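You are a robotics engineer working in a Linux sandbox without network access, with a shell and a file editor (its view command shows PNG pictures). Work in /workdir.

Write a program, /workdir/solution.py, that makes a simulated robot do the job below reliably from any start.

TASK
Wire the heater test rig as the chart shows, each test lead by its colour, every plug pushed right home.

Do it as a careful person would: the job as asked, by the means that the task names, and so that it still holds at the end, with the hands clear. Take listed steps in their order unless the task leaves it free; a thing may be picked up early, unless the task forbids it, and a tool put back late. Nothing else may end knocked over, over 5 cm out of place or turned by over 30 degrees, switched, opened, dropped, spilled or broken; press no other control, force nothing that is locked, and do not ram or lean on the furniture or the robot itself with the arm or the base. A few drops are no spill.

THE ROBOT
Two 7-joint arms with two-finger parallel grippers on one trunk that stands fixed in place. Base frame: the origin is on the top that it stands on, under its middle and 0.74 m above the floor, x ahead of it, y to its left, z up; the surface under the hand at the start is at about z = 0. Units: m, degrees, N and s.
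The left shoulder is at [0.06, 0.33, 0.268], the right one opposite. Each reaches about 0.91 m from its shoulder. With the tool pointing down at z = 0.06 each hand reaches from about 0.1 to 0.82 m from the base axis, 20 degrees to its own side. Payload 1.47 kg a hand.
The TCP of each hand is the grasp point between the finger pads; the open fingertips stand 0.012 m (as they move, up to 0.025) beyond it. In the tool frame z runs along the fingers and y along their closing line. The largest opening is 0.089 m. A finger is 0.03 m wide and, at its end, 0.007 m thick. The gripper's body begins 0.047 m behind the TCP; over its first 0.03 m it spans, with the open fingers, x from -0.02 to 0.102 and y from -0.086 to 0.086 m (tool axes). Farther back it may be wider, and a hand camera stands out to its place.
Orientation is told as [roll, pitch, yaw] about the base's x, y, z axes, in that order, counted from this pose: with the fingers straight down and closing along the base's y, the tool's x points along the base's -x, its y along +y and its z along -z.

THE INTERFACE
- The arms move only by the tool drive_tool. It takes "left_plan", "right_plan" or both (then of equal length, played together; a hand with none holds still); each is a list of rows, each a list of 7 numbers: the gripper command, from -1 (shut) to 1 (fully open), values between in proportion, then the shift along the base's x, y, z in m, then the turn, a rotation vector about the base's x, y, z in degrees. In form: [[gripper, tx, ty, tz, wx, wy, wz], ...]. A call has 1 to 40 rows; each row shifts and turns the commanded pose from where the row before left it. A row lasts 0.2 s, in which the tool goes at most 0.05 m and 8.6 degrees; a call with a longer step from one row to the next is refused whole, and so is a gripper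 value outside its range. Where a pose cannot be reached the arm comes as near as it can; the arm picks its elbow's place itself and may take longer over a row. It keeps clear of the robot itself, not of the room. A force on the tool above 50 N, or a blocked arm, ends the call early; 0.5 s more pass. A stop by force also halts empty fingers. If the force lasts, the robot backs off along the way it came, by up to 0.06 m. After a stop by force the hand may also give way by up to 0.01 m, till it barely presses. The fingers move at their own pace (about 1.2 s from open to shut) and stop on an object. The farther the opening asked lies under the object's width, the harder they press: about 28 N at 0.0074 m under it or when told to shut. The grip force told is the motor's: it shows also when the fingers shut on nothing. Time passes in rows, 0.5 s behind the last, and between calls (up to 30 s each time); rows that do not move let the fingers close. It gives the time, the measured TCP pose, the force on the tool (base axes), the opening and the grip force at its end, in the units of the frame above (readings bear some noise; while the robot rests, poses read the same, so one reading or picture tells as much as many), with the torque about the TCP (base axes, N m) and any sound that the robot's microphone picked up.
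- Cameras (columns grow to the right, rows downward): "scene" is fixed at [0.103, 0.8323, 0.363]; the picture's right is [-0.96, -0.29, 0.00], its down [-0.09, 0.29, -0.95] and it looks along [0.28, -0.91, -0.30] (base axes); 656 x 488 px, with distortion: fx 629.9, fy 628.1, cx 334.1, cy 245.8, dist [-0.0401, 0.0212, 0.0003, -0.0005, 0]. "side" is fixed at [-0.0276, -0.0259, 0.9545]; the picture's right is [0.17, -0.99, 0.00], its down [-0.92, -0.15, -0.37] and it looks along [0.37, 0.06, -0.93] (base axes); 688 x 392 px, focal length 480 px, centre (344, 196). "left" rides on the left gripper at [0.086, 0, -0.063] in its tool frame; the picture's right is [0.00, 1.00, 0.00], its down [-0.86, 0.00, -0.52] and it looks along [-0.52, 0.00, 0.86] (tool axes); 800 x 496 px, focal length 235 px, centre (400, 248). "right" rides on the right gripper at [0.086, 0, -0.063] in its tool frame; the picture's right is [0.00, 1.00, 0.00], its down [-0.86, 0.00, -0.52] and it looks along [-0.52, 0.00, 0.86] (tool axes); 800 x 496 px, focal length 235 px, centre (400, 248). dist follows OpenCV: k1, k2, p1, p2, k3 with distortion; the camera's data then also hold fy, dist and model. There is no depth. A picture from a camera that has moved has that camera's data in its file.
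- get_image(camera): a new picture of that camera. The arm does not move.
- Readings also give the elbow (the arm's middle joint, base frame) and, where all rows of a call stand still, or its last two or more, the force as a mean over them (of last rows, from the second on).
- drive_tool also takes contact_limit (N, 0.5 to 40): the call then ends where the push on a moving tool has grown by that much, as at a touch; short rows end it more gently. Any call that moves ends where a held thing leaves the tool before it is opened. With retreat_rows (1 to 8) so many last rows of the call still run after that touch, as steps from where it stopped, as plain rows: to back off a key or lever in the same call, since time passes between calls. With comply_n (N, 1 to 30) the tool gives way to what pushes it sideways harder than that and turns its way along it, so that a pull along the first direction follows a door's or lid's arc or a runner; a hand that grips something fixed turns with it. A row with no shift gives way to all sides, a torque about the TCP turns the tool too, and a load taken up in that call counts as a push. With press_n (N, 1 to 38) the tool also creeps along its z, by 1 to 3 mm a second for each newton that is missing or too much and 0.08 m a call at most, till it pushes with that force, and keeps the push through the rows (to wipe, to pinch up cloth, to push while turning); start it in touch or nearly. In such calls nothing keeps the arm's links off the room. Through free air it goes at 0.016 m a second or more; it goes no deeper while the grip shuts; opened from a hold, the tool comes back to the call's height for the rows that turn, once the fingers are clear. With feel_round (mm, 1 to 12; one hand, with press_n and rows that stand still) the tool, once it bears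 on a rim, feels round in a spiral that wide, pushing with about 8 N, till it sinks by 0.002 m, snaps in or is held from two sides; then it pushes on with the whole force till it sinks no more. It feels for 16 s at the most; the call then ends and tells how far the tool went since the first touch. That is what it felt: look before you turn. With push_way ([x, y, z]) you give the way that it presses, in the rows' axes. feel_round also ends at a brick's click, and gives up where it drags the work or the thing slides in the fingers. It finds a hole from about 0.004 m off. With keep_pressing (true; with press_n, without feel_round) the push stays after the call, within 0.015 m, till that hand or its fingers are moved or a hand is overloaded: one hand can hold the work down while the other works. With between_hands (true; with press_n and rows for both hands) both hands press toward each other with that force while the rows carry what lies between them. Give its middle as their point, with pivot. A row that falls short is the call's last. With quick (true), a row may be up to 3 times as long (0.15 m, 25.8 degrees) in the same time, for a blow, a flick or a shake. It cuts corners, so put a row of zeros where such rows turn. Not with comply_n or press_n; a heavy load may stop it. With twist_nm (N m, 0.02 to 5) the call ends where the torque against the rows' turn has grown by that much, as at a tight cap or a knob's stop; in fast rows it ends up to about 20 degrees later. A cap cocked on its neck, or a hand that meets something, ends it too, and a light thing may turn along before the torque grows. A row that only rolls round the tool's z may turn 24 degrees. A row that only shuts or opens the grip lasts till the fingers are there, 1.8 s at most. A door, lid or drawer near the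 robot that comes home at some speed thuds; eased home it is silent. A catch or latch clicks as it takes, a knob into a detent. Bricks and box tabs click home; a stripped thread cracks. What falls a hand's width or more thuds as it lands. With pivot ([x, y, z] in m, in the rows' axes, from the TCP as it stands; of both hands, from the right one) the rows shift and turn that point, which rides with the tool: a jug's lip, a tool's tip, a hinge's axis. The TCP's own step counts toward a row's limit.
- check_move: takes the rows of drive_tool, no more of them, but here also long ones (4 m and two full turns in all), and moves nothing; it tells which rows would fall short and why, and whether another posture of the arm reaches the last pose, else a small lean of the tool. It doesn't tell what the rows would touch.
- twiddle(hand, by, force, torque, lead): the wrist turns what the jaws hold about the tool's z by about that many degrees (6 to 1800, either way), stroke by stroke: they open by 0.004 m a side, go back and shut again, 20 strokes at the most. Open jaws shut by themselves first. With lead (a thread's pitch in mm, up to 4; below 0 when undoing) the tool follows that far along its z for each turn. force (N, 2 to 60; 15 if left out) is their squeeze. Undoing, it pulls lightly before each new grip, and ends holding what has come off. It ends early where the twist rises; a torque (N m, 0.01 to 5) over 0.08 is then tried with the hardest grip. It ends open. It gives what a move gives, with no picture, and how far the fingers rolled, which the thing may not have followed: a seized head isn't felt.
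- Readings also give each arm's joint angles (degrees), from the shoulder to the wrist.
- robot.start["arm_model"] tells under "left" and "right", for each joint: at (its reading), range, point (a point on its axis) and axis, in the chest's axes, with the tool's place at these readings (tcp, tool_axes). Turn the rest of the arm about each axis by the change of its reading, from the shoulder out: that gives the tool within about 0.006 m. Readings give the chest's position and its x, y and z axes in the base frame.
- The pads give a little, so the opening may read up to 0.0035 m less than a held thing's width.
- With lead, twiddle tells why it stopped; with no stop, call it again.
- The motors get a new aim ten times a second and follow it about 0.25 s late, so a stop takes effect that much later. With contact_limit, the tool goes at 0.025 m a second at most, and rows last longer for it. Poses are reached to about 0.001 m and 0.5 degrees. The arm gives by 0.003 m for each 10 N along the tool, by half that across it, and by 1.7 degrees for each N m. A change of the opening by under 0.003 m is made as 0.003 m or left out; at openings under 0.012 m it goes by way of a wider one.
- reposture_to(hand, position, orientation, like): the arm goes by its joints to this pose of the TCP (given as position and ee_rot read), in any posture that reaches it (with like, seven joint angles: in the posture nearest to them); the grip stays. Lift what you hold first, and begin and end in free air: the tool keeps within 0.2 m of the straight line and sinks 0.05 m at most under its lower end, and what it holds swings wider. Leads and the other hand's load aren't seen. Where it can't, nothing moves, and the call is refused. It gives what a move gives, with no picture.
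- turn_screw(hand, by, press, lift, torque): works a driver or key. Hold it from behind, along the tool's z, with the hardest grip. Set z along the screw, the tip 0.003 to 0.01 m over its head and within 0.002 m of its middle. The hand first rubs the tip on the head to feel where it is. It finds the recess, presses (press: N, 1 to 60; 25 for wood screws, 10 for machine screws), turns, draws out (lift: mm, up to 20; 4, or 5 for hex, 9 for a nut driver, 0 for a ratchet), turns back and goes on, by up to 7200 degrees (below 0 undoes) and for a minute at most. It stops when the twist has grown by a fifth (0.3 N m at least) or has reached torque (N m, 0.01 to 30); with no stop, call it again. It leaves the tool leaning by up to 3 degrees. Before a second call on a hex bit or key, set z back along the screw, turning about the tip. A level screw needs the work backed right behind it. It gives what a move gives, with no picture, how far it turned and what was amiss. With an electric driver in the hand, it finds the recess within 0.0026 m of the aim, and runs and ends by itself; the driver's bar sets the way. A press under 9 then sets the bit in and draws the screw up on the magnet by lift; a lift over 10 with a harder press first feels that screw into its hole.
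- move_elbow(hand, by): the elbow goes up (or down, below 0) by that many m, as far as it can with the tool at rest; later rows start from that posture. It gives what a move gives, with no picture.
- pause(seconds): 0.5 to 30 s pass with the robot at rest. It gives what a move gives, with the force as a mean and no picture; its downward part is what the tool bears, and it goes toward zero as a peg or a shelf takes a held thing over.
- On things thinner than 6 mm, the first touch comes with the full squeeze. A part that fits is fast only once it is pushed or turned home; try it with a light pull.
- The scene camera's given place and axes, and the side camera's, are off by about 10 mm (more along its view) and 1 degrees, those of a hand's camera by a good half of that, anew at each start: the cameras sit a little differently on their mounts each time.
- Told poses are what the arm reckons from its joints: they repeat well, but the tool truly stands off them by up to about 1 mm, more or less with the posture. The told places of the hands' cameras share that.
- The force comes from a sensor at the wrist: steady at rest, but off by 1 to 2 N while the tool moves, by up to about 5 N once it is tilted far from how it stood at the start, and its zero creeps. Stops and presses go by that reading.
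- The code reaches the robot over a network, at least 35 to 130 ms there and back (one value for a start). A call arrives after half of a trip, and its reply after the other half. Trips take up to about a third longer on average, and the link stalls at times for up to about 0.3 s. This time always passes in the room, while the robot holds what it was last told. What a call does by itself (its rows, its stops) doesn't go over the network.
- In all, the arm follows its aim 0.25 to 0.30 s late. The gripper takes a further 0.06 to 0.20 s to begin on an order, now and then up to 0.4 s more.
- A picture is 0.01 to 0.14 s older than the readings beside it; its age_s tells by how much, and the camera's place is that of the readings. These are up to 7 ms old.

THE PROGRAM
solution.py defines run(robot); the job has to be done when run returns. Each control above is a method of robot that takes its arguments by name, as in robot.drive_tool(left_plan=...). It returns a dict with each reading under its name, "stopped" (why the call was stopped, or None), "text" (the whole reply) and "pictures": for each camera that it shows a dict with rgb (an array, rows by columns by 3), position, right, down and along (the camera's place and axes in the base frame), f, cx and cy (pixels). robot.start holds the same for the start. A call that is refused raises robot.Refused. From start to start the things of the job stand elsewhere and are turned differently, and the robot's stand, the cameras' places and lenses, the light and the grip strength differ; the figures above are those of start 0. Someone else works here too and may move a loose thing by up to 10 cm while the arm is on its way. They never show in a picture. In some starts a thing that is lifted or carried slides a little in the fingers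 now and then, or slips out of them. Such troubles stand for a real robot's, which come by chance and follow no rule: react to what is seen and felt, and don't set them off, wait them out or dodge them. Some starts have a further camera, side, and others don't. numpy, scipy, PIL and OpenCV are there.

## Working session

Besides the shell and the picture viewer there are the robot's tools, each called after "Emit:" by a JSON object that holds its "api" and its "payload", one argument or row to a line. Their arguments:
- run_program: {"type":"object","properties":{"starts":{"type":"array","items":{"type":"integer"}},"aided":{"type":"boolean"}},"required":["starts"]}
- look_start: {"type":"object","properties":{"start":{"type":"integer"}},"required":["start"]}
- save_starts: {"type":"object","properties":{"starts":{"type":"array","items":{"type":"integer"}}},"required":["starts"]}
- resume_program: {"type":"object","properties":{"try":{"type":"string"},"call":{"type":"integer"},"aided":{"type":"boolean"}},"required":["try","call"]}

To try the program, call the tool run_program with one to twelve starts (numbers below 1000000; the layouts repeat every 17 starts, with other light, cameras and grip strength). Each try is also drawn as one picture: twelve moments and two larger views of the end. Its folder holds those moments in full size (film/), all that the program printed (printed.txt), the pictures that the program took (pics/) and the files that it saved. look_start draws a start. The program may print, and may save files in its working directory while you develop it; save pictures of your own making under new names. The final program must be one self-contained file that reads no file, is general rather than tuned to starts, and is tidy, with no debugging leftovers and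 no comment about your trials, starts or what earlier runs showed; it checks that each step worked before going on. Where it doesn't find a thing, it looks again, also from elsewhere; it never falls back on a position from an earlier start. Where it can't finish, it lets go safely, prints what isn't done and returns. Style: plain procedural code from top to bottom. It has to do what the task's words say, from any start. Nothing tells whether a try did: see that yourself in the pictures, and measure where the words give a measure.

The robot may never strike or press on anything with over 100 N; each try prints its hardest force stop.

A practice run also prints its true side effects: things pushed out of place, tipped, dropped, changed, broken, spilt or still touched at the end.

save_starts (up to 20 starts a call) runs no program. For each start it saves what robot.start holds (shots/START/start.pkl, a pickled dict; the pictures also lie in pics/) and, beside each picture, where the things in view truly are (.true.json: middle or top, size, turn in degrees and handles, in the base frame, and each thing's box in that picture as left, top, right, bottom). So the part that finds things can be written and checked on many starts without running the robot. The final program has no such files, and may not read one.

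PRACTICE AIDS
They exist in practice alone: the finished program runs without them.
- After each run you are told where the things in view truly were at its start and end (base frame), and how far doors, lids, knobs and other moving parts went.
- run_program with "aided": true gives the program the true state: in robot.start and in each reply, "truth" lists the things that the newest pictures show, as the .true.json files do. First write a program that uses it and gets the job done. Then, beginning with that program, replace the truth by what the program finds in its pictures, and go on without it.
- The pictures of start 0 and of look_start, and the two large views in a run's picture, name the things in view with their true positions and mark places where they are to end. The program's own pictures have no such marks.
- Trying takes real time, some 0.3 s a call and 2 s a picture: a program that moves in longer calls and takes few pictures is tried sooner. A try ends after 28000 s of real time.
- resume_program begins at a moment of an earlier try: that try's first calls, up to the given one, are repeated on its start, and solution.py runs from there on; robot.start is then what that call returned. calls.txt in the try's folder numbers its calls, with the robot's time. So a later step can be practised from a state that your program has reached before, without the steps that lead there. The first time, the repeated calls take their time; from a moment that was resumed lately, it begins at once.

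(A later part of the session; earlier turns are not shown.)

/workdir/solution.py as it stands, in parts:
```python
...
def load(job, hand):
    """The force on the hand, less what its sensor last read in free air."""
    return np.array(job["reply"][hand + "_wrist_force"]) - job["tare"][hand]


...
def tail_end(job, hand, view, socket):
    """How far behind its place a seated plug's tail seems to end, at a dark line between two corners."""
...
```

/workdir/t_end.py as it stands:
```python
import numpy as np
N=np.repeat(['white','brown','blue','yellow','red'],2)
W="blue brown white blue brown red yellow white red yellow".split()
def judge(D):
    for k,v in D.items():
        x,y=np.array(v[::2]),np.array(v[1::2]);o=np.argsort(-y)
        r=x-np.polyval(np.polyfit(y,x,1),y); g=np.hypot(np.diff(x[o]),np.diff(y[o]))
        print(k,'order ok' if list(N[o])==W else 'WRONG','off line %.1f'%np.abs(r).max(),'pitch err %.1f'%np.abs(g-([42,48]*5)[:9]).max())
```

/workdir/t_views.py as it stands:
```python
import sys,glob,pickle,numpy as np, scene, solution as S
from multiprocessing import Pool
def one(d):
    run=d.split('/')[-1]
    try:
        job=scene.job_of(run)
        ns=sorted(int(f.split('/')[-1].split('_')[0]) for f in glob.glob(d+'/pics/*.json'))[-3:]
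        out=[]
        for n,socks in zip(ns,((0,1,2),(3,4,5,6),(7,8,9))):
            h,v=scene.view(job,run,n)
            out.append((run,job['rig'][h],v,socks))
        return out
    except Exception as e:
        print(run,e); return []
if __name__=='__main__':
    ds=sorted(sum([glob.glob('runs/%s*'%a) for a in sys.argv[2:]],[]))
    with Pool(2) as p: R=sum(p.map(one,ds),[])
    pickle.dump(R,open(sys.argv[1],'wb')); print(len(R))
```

```bash
cd /workdir && cat > t_fin.py <<'E'
"""t_fin.py NNN : printed output, count of inspections, and stand-out (mm) of each plug in the last inspection"""
import sys,glob,subprocess,pickle,numpy as np,solution as S
subprocess.run(['python3','t_views.py','fin.pkl',sys.argv[1]],stdout=subprocess.DEVNULL)
R=pickle.load(open('fin.pkl','rb'))
for i in range(0,len(R),3):
    D=[]
    for run,rig,v,ks in R[i:i+3]:
        e={k:S.tail_end({'rig':{'h':rig}},'h',v,k) for k in range(10) if ks[0]-1<=k<=ks[-1]+1}
        D+=[1000*(e[k]-np.median(list(e.values()))) for k in ks]
    print(run,'most proud %.2f (socket %d)'%(max(D),np.argmax(D)),repr(open('runs/%s/printed.txt'%run).read()))
E
python3 t_fin.py 051; python3 - <<'E'
import t_end
t_end.judge({
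11900:[378,-94,407,126,395,37,413,174,419,215,401,84,383,-52,366,-183,390,-5,372,-142],
11901:[391,-53,362,-273,379,-142,398,-5,385,-94,403,37,367,-231,350,-362,355,-320,374,-184],
11902:[410,-100,378,120,391,31,372,168,384,79,366,209,404,-58,422,-189,416,-147,397,-11],
11903:[391,112,405,-109,397,23,388,160,394,70,386,202,411,-199,403,-67,408,-157,400,-19],
11904:[326,-222,354,-2,343,-91,360,46,365,87,349,-44,315,-312,332,-180,337,-133,320,-270],
11905:[416,-117,364,98,386,11,353,145,374,58,342,186,406,-76,439,-205,396,-30,429,-164],
11906:[332,-173,384,43,363,-45,395,90,374,2,405,130,310,-260,342,-132,320,-220,353,-85],
11907:[419,100,373,-117,429,147,400,12,410,59,437,188,382,-76,355,-205,363,-164,392,-29],
11908:[288,-202,327,17,311,-72,335,64,342,105,319,-25,272,-291,295,-161,279,-249,303,-113]})
E
md5sum solution.py
```

```text
051_start11900 most proud 0.30 (socket 5) ''
051_start11901 most proud 0.45 (socket 8) ''
051_start11902 most proud 0.40 (socket 3) ''
051_start11903 most proud 0.55 (socket 3) ''
051_start11904 most proud 0.35 (socket 5) ''
051_start11905 most proud 0.55 (socket 6) ''
051_start11906 most proud 0.20 (socket 3) ''
051_start11907 most proud 0.25 (socket 3) ''
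051_start11908 most proud 0.30 (socket 4) ''
11900 order ok off line 0.4 pitch err 0.6
11901 order ok off line 0.6 pitch err 0.6
11902 order ok off line 0.5 pitch err 0.6
11903 order ok off line 0.4 pitch err 0.9
11904 order ok off line 0.5 pitch err 0.7
11905 order ok off line 1.0 pitch err 0.9
11906 order ok off line 0.5 pitch err 0.8
11907 order ok off line 0.3 pitch err 0.2
11908 order ok off line 0.5 pitch err 0.8
110d6a82a7f8d6139ab6a99118c35def  solution.py
```

Emit:
{"api": "run_program", "payload": {
  "starts": [11909,11910,11911,11912,11913,11914,11915,11916]
}}

```text
start 11909: the program ran to its end; ended at 1246 s after 628 calls; force stops 0; side effects: none; picture: runs/052_start11909/film.png
truly, at the start (base frame, m): white test lead middle [0.316, -0.168, 0.004]; white banana plug middle [0.317, 0.02, 0.006], turned 176.0 degrees; white banana plug middle [0.334, -0.357, 0.006], turned 3.0 degrees; brown test lead middle [0.335, -0.101, 0.007]; brown banana plug middle [0.35, 0.086, 0.006], turned 4.0 degrees; brown banana plug middle [0.302, -0.286, 0.006], turned 176.0 degrees; blue test lead middle [0.291, -0.078, 0.003]; blue banana plug middle [0.305, 0.11, 0.006], turned 36.0 degrees; blue banana plug middle [0.276, -0.267, 0.006], turned 142.0 degrees; yellow test lead middle [0.189, -0.043, 0.003]; yellow banana plug middle [0.153, 0.142, 0.006], turned 170.0 degrees; yellow banana plug middle [0.226, -0.229, 0.006], turned 36.0 degrees; red test lead middle [0.164, -0.149, 0.003]; red banana plug middle [0.109, 0.031, 0.006], turned 64.0 degrees; red banana plug middle [0.188, -0.335, 0.006], turned 80.0 degrees; wiring chart middle [0.596, -0.102, 0.133], turned -89.0 degrees
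truly, at the end (base frame, m): white test lead middle [0.291, -0.108, 0.015]; white banana plug middle [0.372, 0.006, 0.032], turned 75.0 degrees; white banana plug middle [0.378, -0.216, 0.032], turned 92.0 degrees; brown test lead middle [0.275, -0.021, 0.015]; brown banana plug middle [0.371, 0.054, 0.032], turned -88.0 degrees; brown banana plug middle [0.375, -0.084, 0.032], turned -89.0 degrees; blue test lead middle [0.271, 0.031, 0.016]; blue banana plug middle [0.37, 0.096, 0.032], turned 87.0 degrees; blue banana plug middle [0.373, -0.036, 0.032], turned -89.0 degrees; yellow test lead middle [0.279, -0.243, 0.014]; yellow banana plug middle [0.38, -0.306, 0.032], turned -93.0 degrees; yellow banana plug middle [0.377, -0.174, 0.032], turned 121.0 degrees; red test lead middle [0.279, -0.198, 0.017]; red banana plug middle [0.379, -0.264, 0.032], turned 19.0 degrees; red banana plug middle [0.376, -0.126, 0.032], turned -2.0 degrees

start 11910: the program ran to its end; ended at 1306 s after 636 calls; force stops 0; side effects: none; picture: runs/052_start11910/film.png
truly, at the start (base frame, m): white test lead middle [0.334, -0.008, 0.003]; white banana plug middle [0.384, 0.174, 0.006], turned 17.0 degrees; white banana plug middle [0.284, -0.191, 0.006], turned 72.0 degrees; brown test lead middle [0.282, -0.049, 0.003]; brown banana plug middle [0.355, 0.125, 0.006], turned 81.0 degrees; brown banana plug middle [0.228, -0.229, 0.006], turned 13.0 degrees; blue test lead middle [0.295, 0.063, 0.003]; blue banana plug middle [0.351, 0.244, 0.006], turned 40.0 degrees; blue banana plug middle [0.238, -0.117, 0.006], turned 108.0 degrees; yellow test lead middle [0.214, -0.029, 0.003]; yellow banana plug middle [0.267, 0.152, 0.006], turned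 141.0 degrees; yellow banana plug middle [0.162, -0.211, 0.006], turned 9.0 degrees; red test lead middle [0.231, 0.094, 0.003]; red banana plug middle [0.297, 0.271, 0.006], turned 3.0 degrees; red banana plug middle [0.164, -0.082, 0.006], turned 128.0 degrees; wiring chart middle [0.611, 0.037, 0.133], turned -104.0 degrees
truly, at the end (base frame, m): white test lead middle [0.295, 0.038, 0.014]; white banana plug middle [0.348, -0.092, 0.032], turned 37.0 degrees; white banana plug middle [0.403, 0.123, 0.032], turned 79.0 degrees; brown test lead middle [0.302, 0.128, 0.016]; brown banana plug middle [0.381, 0.036, 0.032], turned 48.0 degrees; brown banana plug middle [0.415, 0.169, 0.032], turned -104.0 degrees; blue test lead middle [0.355, 0.208, 0.023]; blue banana plug middle [0.426, 0.21, 0.032], turned 21.0 degrees; blue banana plug middle [0.393, 0.082, 0.032], turned 92.0 degrees; yellow test lead middle [0.246, -0.091, 0.015]; yellow banana plug middle [0.359, -0.051, 0.032], turned -11.0 degrees; yellow banana plug middle [0.326, -0.179, 0.032], turned 111.0 degrees; red test lead middle [0.257, -0.046, 0.017]; red banana plug middle [0.37, -0.005, 0.032], turned -41.0 degrees; red banana plug middle [0.336, -0.139, 0.032], turned -132.0 degrees

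start 11911: the program ran to its end; ended at 1000 s after 482 calls; force stops 0; side effects: none; picture: runs/052_start11911/film.png
truly, at the start (base frame, m): white test lead middle [0.343, 0.036, 0.003]; white banana plug middle [0.346, 0.225, 0.006], turned 22.0 degrees; white banana plug middle [0.339, -0.153, 0.006], turned 121.0 degrees; brown test lead middle [0.299, 0.055, 0.003]; brown banana plug middle [0.299, 0.245, 0.006], turned 140.0 degrees; brown banana plug middle [0.302, -0.134, 0.006], turned 47.0 degrees; blue test lead middle [0.309, 0.156, 0.003]; blue banana plug middle [0.307, 0.345, 0.006], turned 61.0 degrees; blue banana plug middle [0.308, -0.033, 0.006], turned 137.0 degrees; yellow test lead middle [0.254, 0.038, 0.003]; yellow banana plug middle [0.245, 0.226, 0.006], turned 161.0 degrees; yellow banana plug middle [0.265, -0.151, 0.006], turned 28.0 degrees; red test lead middle [0.163, 0.111, 0.003]; red banana plug middle [0.147, 0.299, 0.006], turned 28.0 degrees; red banana plug middle [0.177, -0.078, 0.006], turned 153.0 degrees; wiring chart middle [0.589, 0.038, 0.133], turned -92.0 degrees
truly, at the end (base frame, m): white test lead middle [0.284, 0.049, 0.014]; white banana plug middle [0.373, 0.157, 0.032], turned 86.0 degrees; white banana plug middle [0.365, -0.065, 0.032], turned -130.0 degrees; brown test lead middle [0.272, 0.14, 0.017]; brown banana plug middle [0.37, 0.067, 0.032], turned 61.0 degrees; brown banana plug middle [0.375, 0.205, 0.032], turned -140.0 degrees; blue test lead middle [0.274, 0.183, 0.016]; blue banana plug middle [0.377, 0.247, 0.032], turned -67.0 degrees; blue banana plug middle [0.372, 0.115, 0.032], turned 151.0 degrees; yellow test lead middle [0.266, -0.087,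 0.015]; yellow banana plug middle [0.367, -0.023, 0.032], turned -92.0 degrees; yellow banana plug middle [0.362, -0.155, 0.032], turned -173.0 degrees; red test lead middle [0.266, -0.041, 0.018]; red banana plug middle [0.368, 0.025, 0.032], turned 125.0 degrees; red banana plug middle [0.363, -0.113, 0.032], turned 143.0 degrees

start 11912: the program ran to its end; ended at 1127 s after 599 calls; force stops 0; side effects: none; picture: runs/052_start11912/film.png
truly, at the start (base frame, m): white test lead middle [0.312, -0.1, 0.003]; white banana plug middle [0.322, 0.086, 0.006], turned -82.0 degrees; white banana plug middle [0.274, -0.285, 0.006], turned 42.0 degrees; brown test lead middle [0.288, -0.017, 0.003]; brown banana plug middle [0.324, 0.165, 0.006], turned -10.0 degrees; brown banana plug middle [0.27, -0.205, 0.006], turned -6.0 degrees; blue test lead middle [0.303, -0.019, 0.006]; blue banana plug middle [0.373, 0.157, 0.006], turned 159.0 degrees; blue banana plug middle [0.236, -0.196, 0.006], turned -23.0 degrees; yellow test lead middle [0.222, -0.026, 0.003]; yellow banana plug middle [0.25, 0.161, 0.006], turned 149.0 degrees; yellow banana plug middle [0.195, -0.213, 0.006], turned 17.0 degrees; red test lead middle [0.174, -0.046, 0.003]; red banana plug middle [0.211, 0.14, 0.006], turned 12.0 degrees; red banana plug middle [0.135, -0.231, 0.006], turned 137.0 degrees; wiring chart middle [0.586, -0.092, 0.133], turned -99.0 degrees
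truly, at the end (base frame, m): white test lead middle [0.287, -0.024, 0.019]; white banana plug middle [0.355, -0.146, 0.032], turned 58.0 degrees; white banana plug middle [0.389, 0.073, 0.032], turned 40.0 degrees; brown test lead middle [0.287, 0.066, 0.015]; brown banana plug middle [0.375, -0.016, 0.032], turned 60.0 degrees; brown banana plug middle [0.396, 0.121, 0.032], turned -128.0 degrees; blue test lead middle [0.294, 0.109, 0.014]; blue banana plug middle [0.382, 0.032, 0.032], turned 81.0 degrees; blue banana plug middle [0.402, 0.162, 0.032], turned 81.0 degrees; yellow test lead middle [0.254, -0.156, 0.015]; yellow banana plug middle [0.362, -0.105, 0.032], turned -86.0 degrees; yellow banana plug middle [0.342, -0.235, 0.032], turned -109.0 degrees; red test lead middle [0.26, -0.112, 0.018]; red banana plug middle [0.348, -0.194, 0.032], turned 146.0 degrees; red banana plug middle [0.369, -0.057, 0.032], turned -129.0 degrees

start 11913: the program ran to its end; ended at 1044 s after 536 calls; force stops 0; side effects: none; picture: runs/052_start11913/film.png
truly, at the start (base frame, m): white test lead middle [0.301, -0.124, 0.003]; white banana plug middle [0.321, 0.064, 0.006], turned 17.0 degrees; white banana plug middle [0.278, -0.311, 0.006], turned 115.0 degrees; brown test lead middle [0.293, 0.004, 0.003]; brown banana plug middle [0.335, 0.188, 0.006], turned 137.0 degrees; brown banana plug middle [0.252, -0.181, 0.006], turned 7.0 degrees; blue test lead middle [0.252, -0.068, 0.003]; blue banana plug middle [0.294, 0.116, 0.006], turned 35.0 degrees; blue banana plug middle [0.208, -0.252, 0.006], turned 125.0 degrees; yellow test lead middle [0.198, 0.042, 0.003]; yellow banana plug middle [0.285, 0.206, 0.006],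 turned 166.0 degrees; yellow banana plug middle [0.099, -0.118, 0.006], turned 85.0 degrees; red test lead middle [0.206, -0.042, 0.004]; red banana plug middle [0.197, 0.141, 0.006], turned -71.0 degrees; red banana plug middle [0.138, -0.212, 0.006], turned 129.0 degrees; wiring chart middle [0.573, -0.095, 0.133], turned -104.0 degrees
truly, at the end (base frame, m): white test lead middle [0.277, -0.021, 0.015]; white banana plug middle [0.333, -0.15, 0.032], turned 33.0 degrees; white banana plug middle [0.386, 0.066, 0.032], turned 109.0 degrees; brown test lead middle [0.283, 0.07, 0.018]; brown banana plug middle [0.364, -0.021, 0.032], turned 22.0 degrees; brown banana plug middle [0.397, 0.112, 0.032], turned 89.0 degrees; blue test lead middle [0.294, 0.112, 0.016]; blue banana plug middle [0.407, 0.153, 0.032], turned -151.0 degrees; blue banana plug middle [0.376, 0.025, 0.032], turned -104.0 degrees; yellow test lead middle [0.23, -0.151, 0.014]; yellow banana plug middle [0.311, -0.237, 0.032], turned 73.0 degrees; yellow banana plug middle [0.343, -0.109, 0.032], turned -125.0 degrees; red test lead middle [0.241, -0.107, 0.018]; red banana plug middle [0.321, -0.197, 0.032], turned 65.0 degrees; red banana plug middle [0.354, -0.062, 0.032], turned -164.0 degrees

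start 11914: the program ran to its end; ended at 1175 s after 572 calls; force stops 0; side effects: none; picture: runs/052_start11914/film.png
truly, at the start (base frame, m): white test lead middle [0.346, 0.012, 0.004]; white banana plug middle [0.308, 0.196, 0.006], turned 13.0 degrees; white banana plug middle [0.398, -0.17, 0.006], turned -77.0 degrees; brown test lead middle [0.365, -0.074, 0.003]; brown banana plug middle [0.336, 0.109, 0.006], turned -159.0 degrees; brown banana plug middle [0.365, -0.262, 0.006], turned 22.0 degrees; blue test lead middle [0.277, -0.057, 0.003]; blue banana plug middle [0.264, 0.132, 0.006], turned 61.0 degrees; blue banana plug middle [0.291, -0.245, 0.006], turned 129.0 degrees; yellow test lead middle [0.251, 0.089, 0.003]; yellow banana plug middle [0.263, 0.278, 0.006], turned 153.0 degrees; yellow banana plug middle [0.241, -0.1, 0.006], turned 23.0 degrees; red test lead middle [0.205, -0.072, 0.003]; red banana plug middle [0.163, 0.112, 0.006], turned 36.0 degrees; red banana plug middle [0.244, -0.257, 0.006], turned 161.0 degrees; wiring chart middle [0.595, 0.005, 0.133], turned -82.0 degrees
truly, at the end (base frame, m): white test lead middle [0.293, -0.036, 0.015]; white banana plug middle [0.392, -0.135, 0.032], turned 93.0 degrees; white banana plug middle [0.362, 0.085, 0.032], turned 103.0 degrees; brown test lead middle [0.268, 0.061, 0.012]; brown banana plug middle [0.375, -0.004, 0.032], turned -82.0 degrees; brown banana plug middle [0.356, 0.132, 0.032], turned -82.0 degrees; blue test lead middle [0.262, 0.096, 0.016]; blue banana plug middle [0.368, 0.043, 0.032], turned 52.0 degrees; blue banana plug middle [0.35, 0.174, 0.032], turned -143.0 degrees; yellow test lead middle [0.31, -0.184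, 0.017]; yellow banana plug middle [0.387, -0.094, 0.032], turned -82.0 degrees; yellow banana plug middle [0.404, -0.224, 0.032], turned 115.0 degrees; red test lead middle [0.292, -0.127, 0.015]; red banana plug middle [0.399, -0.183, 0.032], turned 87.0 degrees; red banana plug middle [0.38, -0.046, 0.032], turned 118.0 degrees

start 11915: the program ran to its end; ended at 1267 s after 612 calls; force stops 0; side effects: none; picture: runs/052_start11915/film.png
truly, at the start (base frame, m): white test lead middle [0.472, -0.319, 0.003]; white banana plug middle [0.383, -0.153, 0.006], turned 51.0 degrees; white banana plug middle [0.561, -0.486, 0.006], turned 150.0 degrees; brown test lead middle [0.359, -0.225, 0.003]; brown banana plug middle [0.271, -0.057, 0.006], turned 178.0 degrees; brown banana plug middle [0.448, -0.392, 0.006], turned 48.0 degrees; blue test lead middle [0.425, -0.399, 0.003]; blue banana plug middle [0.325, -0.239, 0.006], turned 71.0 degrees; blue banana plug middle [0.528, -0.557, 0.006], turned 159.0 degrees; yellow test lead middle [0.316, -0.254, 0.003]; yellow banana plug middle [0.223, -0.09, 0.006], turned -178.0 degrees; yellow banana plug middle [0.412, -0.418, 0.006], turned 64.0 degrees; red test lead middle [0.379, -0.467, 0.003]; red banana plug middle [0.276, -0.309, 0.006], turned 56.0 degrees; red banana plug middle [0.482, -0.626, 0.006], turned -179.0 degrees; scrap tray middle [0.285, 0.054, 0.013], turned -59.0 degrees
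truly, at the end (base frame, m): white test lead middle [0.396, -0.306, 0.014]; white banana plug middle [0.411, -0.166, 0.032], turned -38.0 degrees; white banana plug middle [0.526, -0.356, 0.032], turned 127.0 degrees; brown test lead middle [0.333, -0.225, 0.014]; brown banana plug middle [0.386, -0.125, 0.032], turned 91.0 degrees; brown banana plug middle [0.458, -0.243, 0.032], turned -59.0 degrees; blue test lead middle [0.315, -0.196, 0.016]; blue banana plug middle [0.433, -0.202, 0.032], turned 111.0 degrees; blue banana plug middle [0.365, -0.089, 0.032], turned 161.0 degrees; yellow test lead middle [0.45, -0.424, 0.015]; yellow banana plug middle [0.572, -0.433, 0.032], turned 118.0 degrees; yellow banana plug middle [0.504, -0.32, 0.032], turned -80.0 degrees; red test lead middle [0.429, -0.387, 0.015]; red banana plug middle [0.551, -0.397, 0.032], turned 121.0 degrees; red banana plug middle [0.479, -0.279, 0.032], turned 145.0 degrees

start 11916: the program ran to its end; ended at 1102 s after 547 calls; force stops 0; side effects: none; picture: runs/052_start11916/film.png
truly, at the start (base frame, m): white test lead middle [0.361, 0.062, 0.003]; white banana plug middle [0.365, 0.251, 0.006], turned 22.0 degrees; white banana plug middle [0.357, -0.127, 0.006], turned 121.0 degrees; brown test lead middle [0.328, 0.077, 0.003]; brown banana plug middle [0.333, 0.266, 0.006], turned 148.0 degrees; brown banana plug middle [0.324, -0.112, 0.006], turned 18.0 degrees; blue test lead middle [0.395, -0.073, 0.003]; blue banana plug middle [0.379, 0.115, 0.006], turned 51.0 degrees; blue banana plug middle [0.409, -0.262, 0.006], turned 152.0 degrees; yellow test lead middle [0.255, 0.124, 0.003]; yellow banana plug middle [0.255, 0.313, 0.006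], turned 158.0 degrees; yellow banana plug middle [0.257, -0.065, 0.006], turned 26.0 degrees; red test lead middle [0.172, 0.065, 0.003]; red banana plug middle [0.203, 0.251, 0.006], turned 14.0 degrees; red banana plug middle [0.139, -0.121, 0.006], turned 139.0 degrees; wiring chart middle [0.617, 0.064, 0.133], turned -90.0 degrees
truly, at the end (base frame, m): white test lead middle [0.315, 0.042, 0.014]; white banana plug middle [0.397, -0.07, 0.032], turned 69.0 degrees; white banana plug middle [0.401, 0.151, 0.032], turned 93.0 degrees; brown test lead middle [0.303, 0.132, 0.015]; brown banana plug middle [0.402, 0.2, 0.032], turned 35.0 degrees; brown banana plug middle [0.399, 0.062, 0.032], turned -92.0 degrees; blue test lead middle [0.303, 0.18, 0.016]; blue banana plug middle [0.4, 0.11, 0.032], turned -57.0 degrees; blue banana plug middle [0.402, 0.242, 0.032], turned 113.0 degrees; yellow test lead middle [0.298, -0.093, 0.015]; yellow banana plug middle [0.398, -0.028, 0.032], turned 77.0 degrees; yellow banana plug middle [0.396, -0.16, 0.032], turned 118.0 degrees; red test lead middle [0.299, -0.048, 0.016]; red banana plug middle [0.396, -0.118, 0.032], turned 94.0 degrees; red banana plug middle [0.399, 0.02, 0.032], turned -135.0 degrees
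```

```bash
cd /workdir && python3 t_fin.py 052; python3 - <<'E'
import t_end
t_end.judge({
11909:[372,6,378,-216,371,54,375,-84,370,96,373,-36,380,-306,377,-174,379,-264,376,-126],
11910:[348,-92,403,123,381,36,415,169,426,210,393,82,359,-51,326,-179,370,-5,336,-139],
11911:[373,157,365,-65,370,67,375,205,377,247,372,115,367,-23,362,-155,368,25,363,-113],
11912:[355,-146,389,73,375,-16,396,121,382,32,402,162,362,-105,342,-235,348,-194,369,-57],
11913:[333,-150,386,66,364,-21,397,112,407,153,376,25,311,-237,343,-109,321,-197,354,-62],
11914:[392,-135,362,85,375,-4,356,132,368,43,350,174,387,-94,404,-224,399,-183,380,-46],
11915:[411,-166,526,-356,386,-125,458,-243,433,-202,365,-89,572,-433,504,-320,551,-397,479,-279],
11916:[397,-70,401,151,402,200,399,62,400,110,402,242,398,-28,396,-160,396,-118,399,20]})
from PIL import Image
import glob
fs=[sorted(glob.glob('runs/%s/film/11_*'%r))[0] for r in ('052_start11910','051_start11908','052_start11914','052_start11915')]
ims=[Image.open(f).convert('RGB') for f in fs]; w=640; h=w*ims[0].height//ims[0].width
W=Image.new('RGB',(2*w,2*h))
for i,m in enumerate(ims): W.paste(m.resize((w,h),Image.LANCZOS),(w*(i%2),h*(i//2)))
W.save('v/a.png')
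E
md5sum solution.py final_v10.py runs/052_start11916/solution.py
```

```text
052_start11909 most proud 0.25 (socket 0) ''
052_start11910 most proud 0.30 (socket 4) ''
052_start11911 most proud 0.25 (socket 8) ''
052_start11912 most proud 1.95 (socket 0) ''
052_start11913 most proud 0.50 (socket 4) ''
052_start11914 most proud 0.50 (socket 1) ''
052_start11915 most proud 0.40 (socket 0) ''
052_start11916 most proud 0.25 (socket 3) ''
11909 order ok off line 0.4 pitch err 0.0
11910 order ok off line 0.5 pitch err 0.8
11911 order ok off line 0.4 pitch err 0.0
11912 order ok off line 0.4 pitch err 0.6
11913 order ok off line 0.4 pitch err 0.8
11914 order ok off line 0.6 pitch err 0.7
11915 order ok off line 0.4 pitch err 0.3
11916 order ok off line 0.4 pitch err 1.0
110d6a82a7f8d6139ab6a99118c35def  solution.py
110d6a82a7f8d6139ab6a99118c35def  final_v10.py
110d6a82a7f8d6139ab6a99118c35def  runs/052_start11916/solution.py
```

View /workdir/v/a.png

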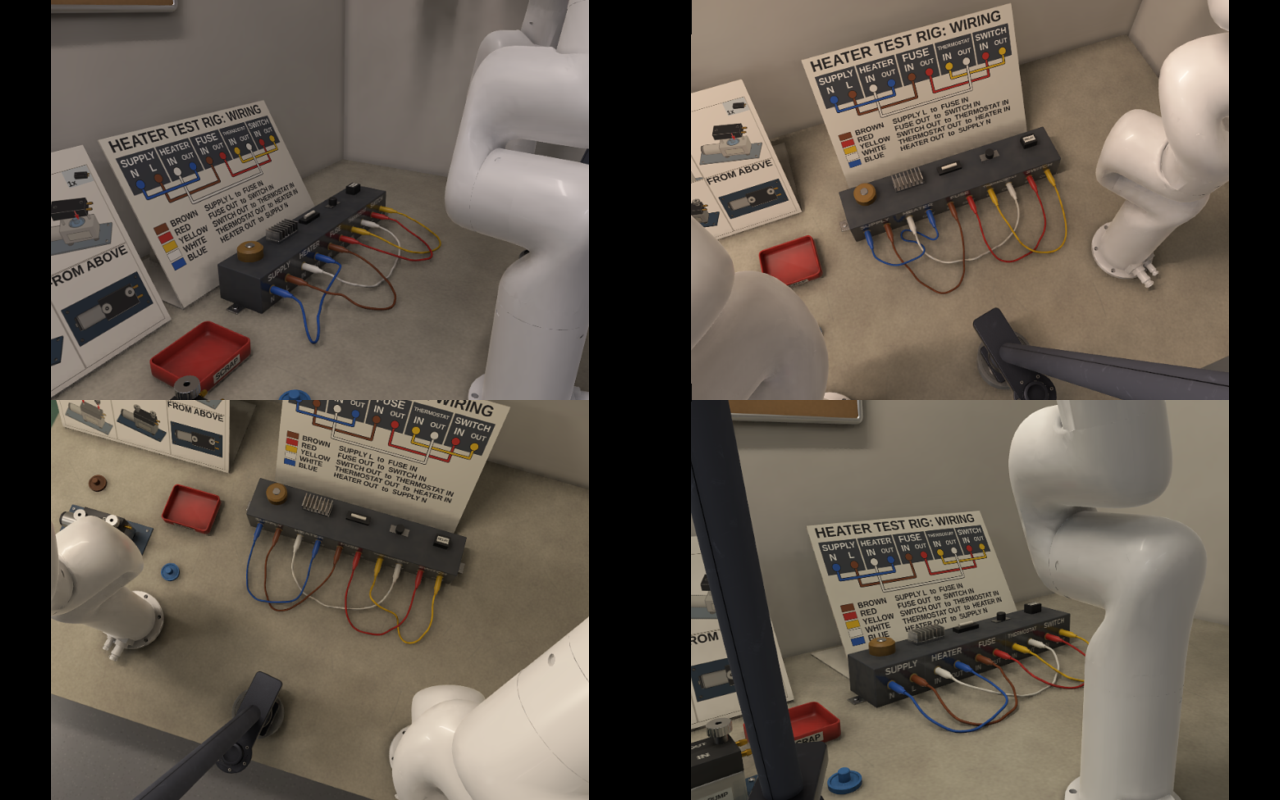

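```bash
cd /workdir && python3 - <<'E'
import pickle,numpy as np,solution as S
from PIL import Image
R=pickle.load(open('fin.pkl','rb'))
run,rig,v,ks=[r for r in R if r[0].endswith('11912')][0]
print(rig,[round(1000*S.tail_end({'rig':{'h':rig}},'h',v,k),1) for k in range(4)])
Image.fromarray(v['rgb']).crop((260,160,530,260)).resize((1350,500),Image.LANCZOS).save('v/a.png')
E
```

```text
[ 0.38324908 -0.03884776 -7.3982785 ] [np.float64(0.3), np.float64(-0.8), np.float64(-2.5), np.float64(-2.5)]
```

View /workdir/v/a.png

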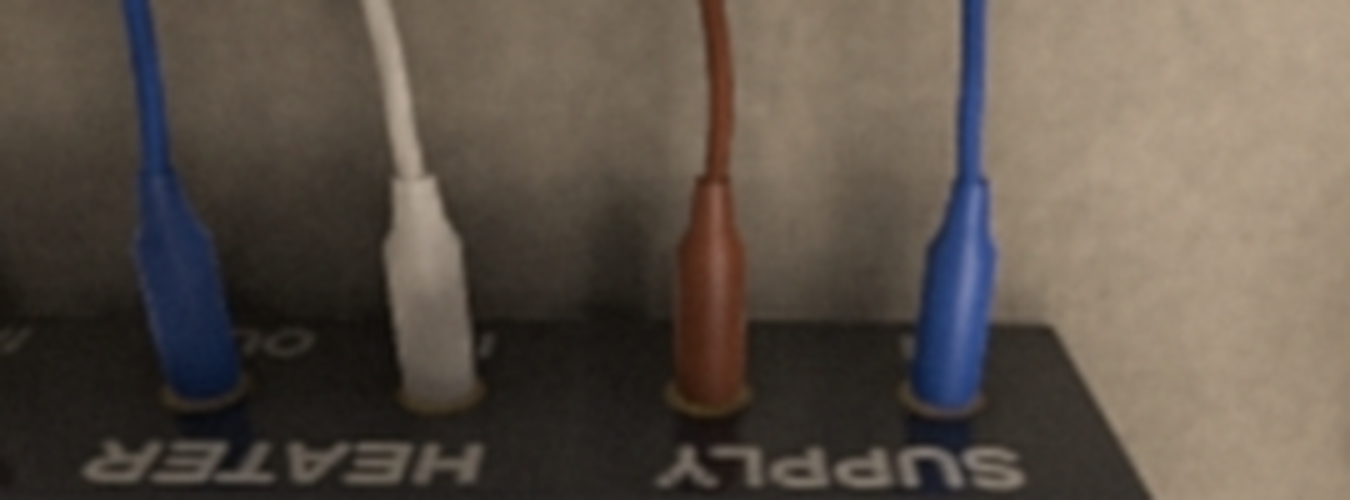

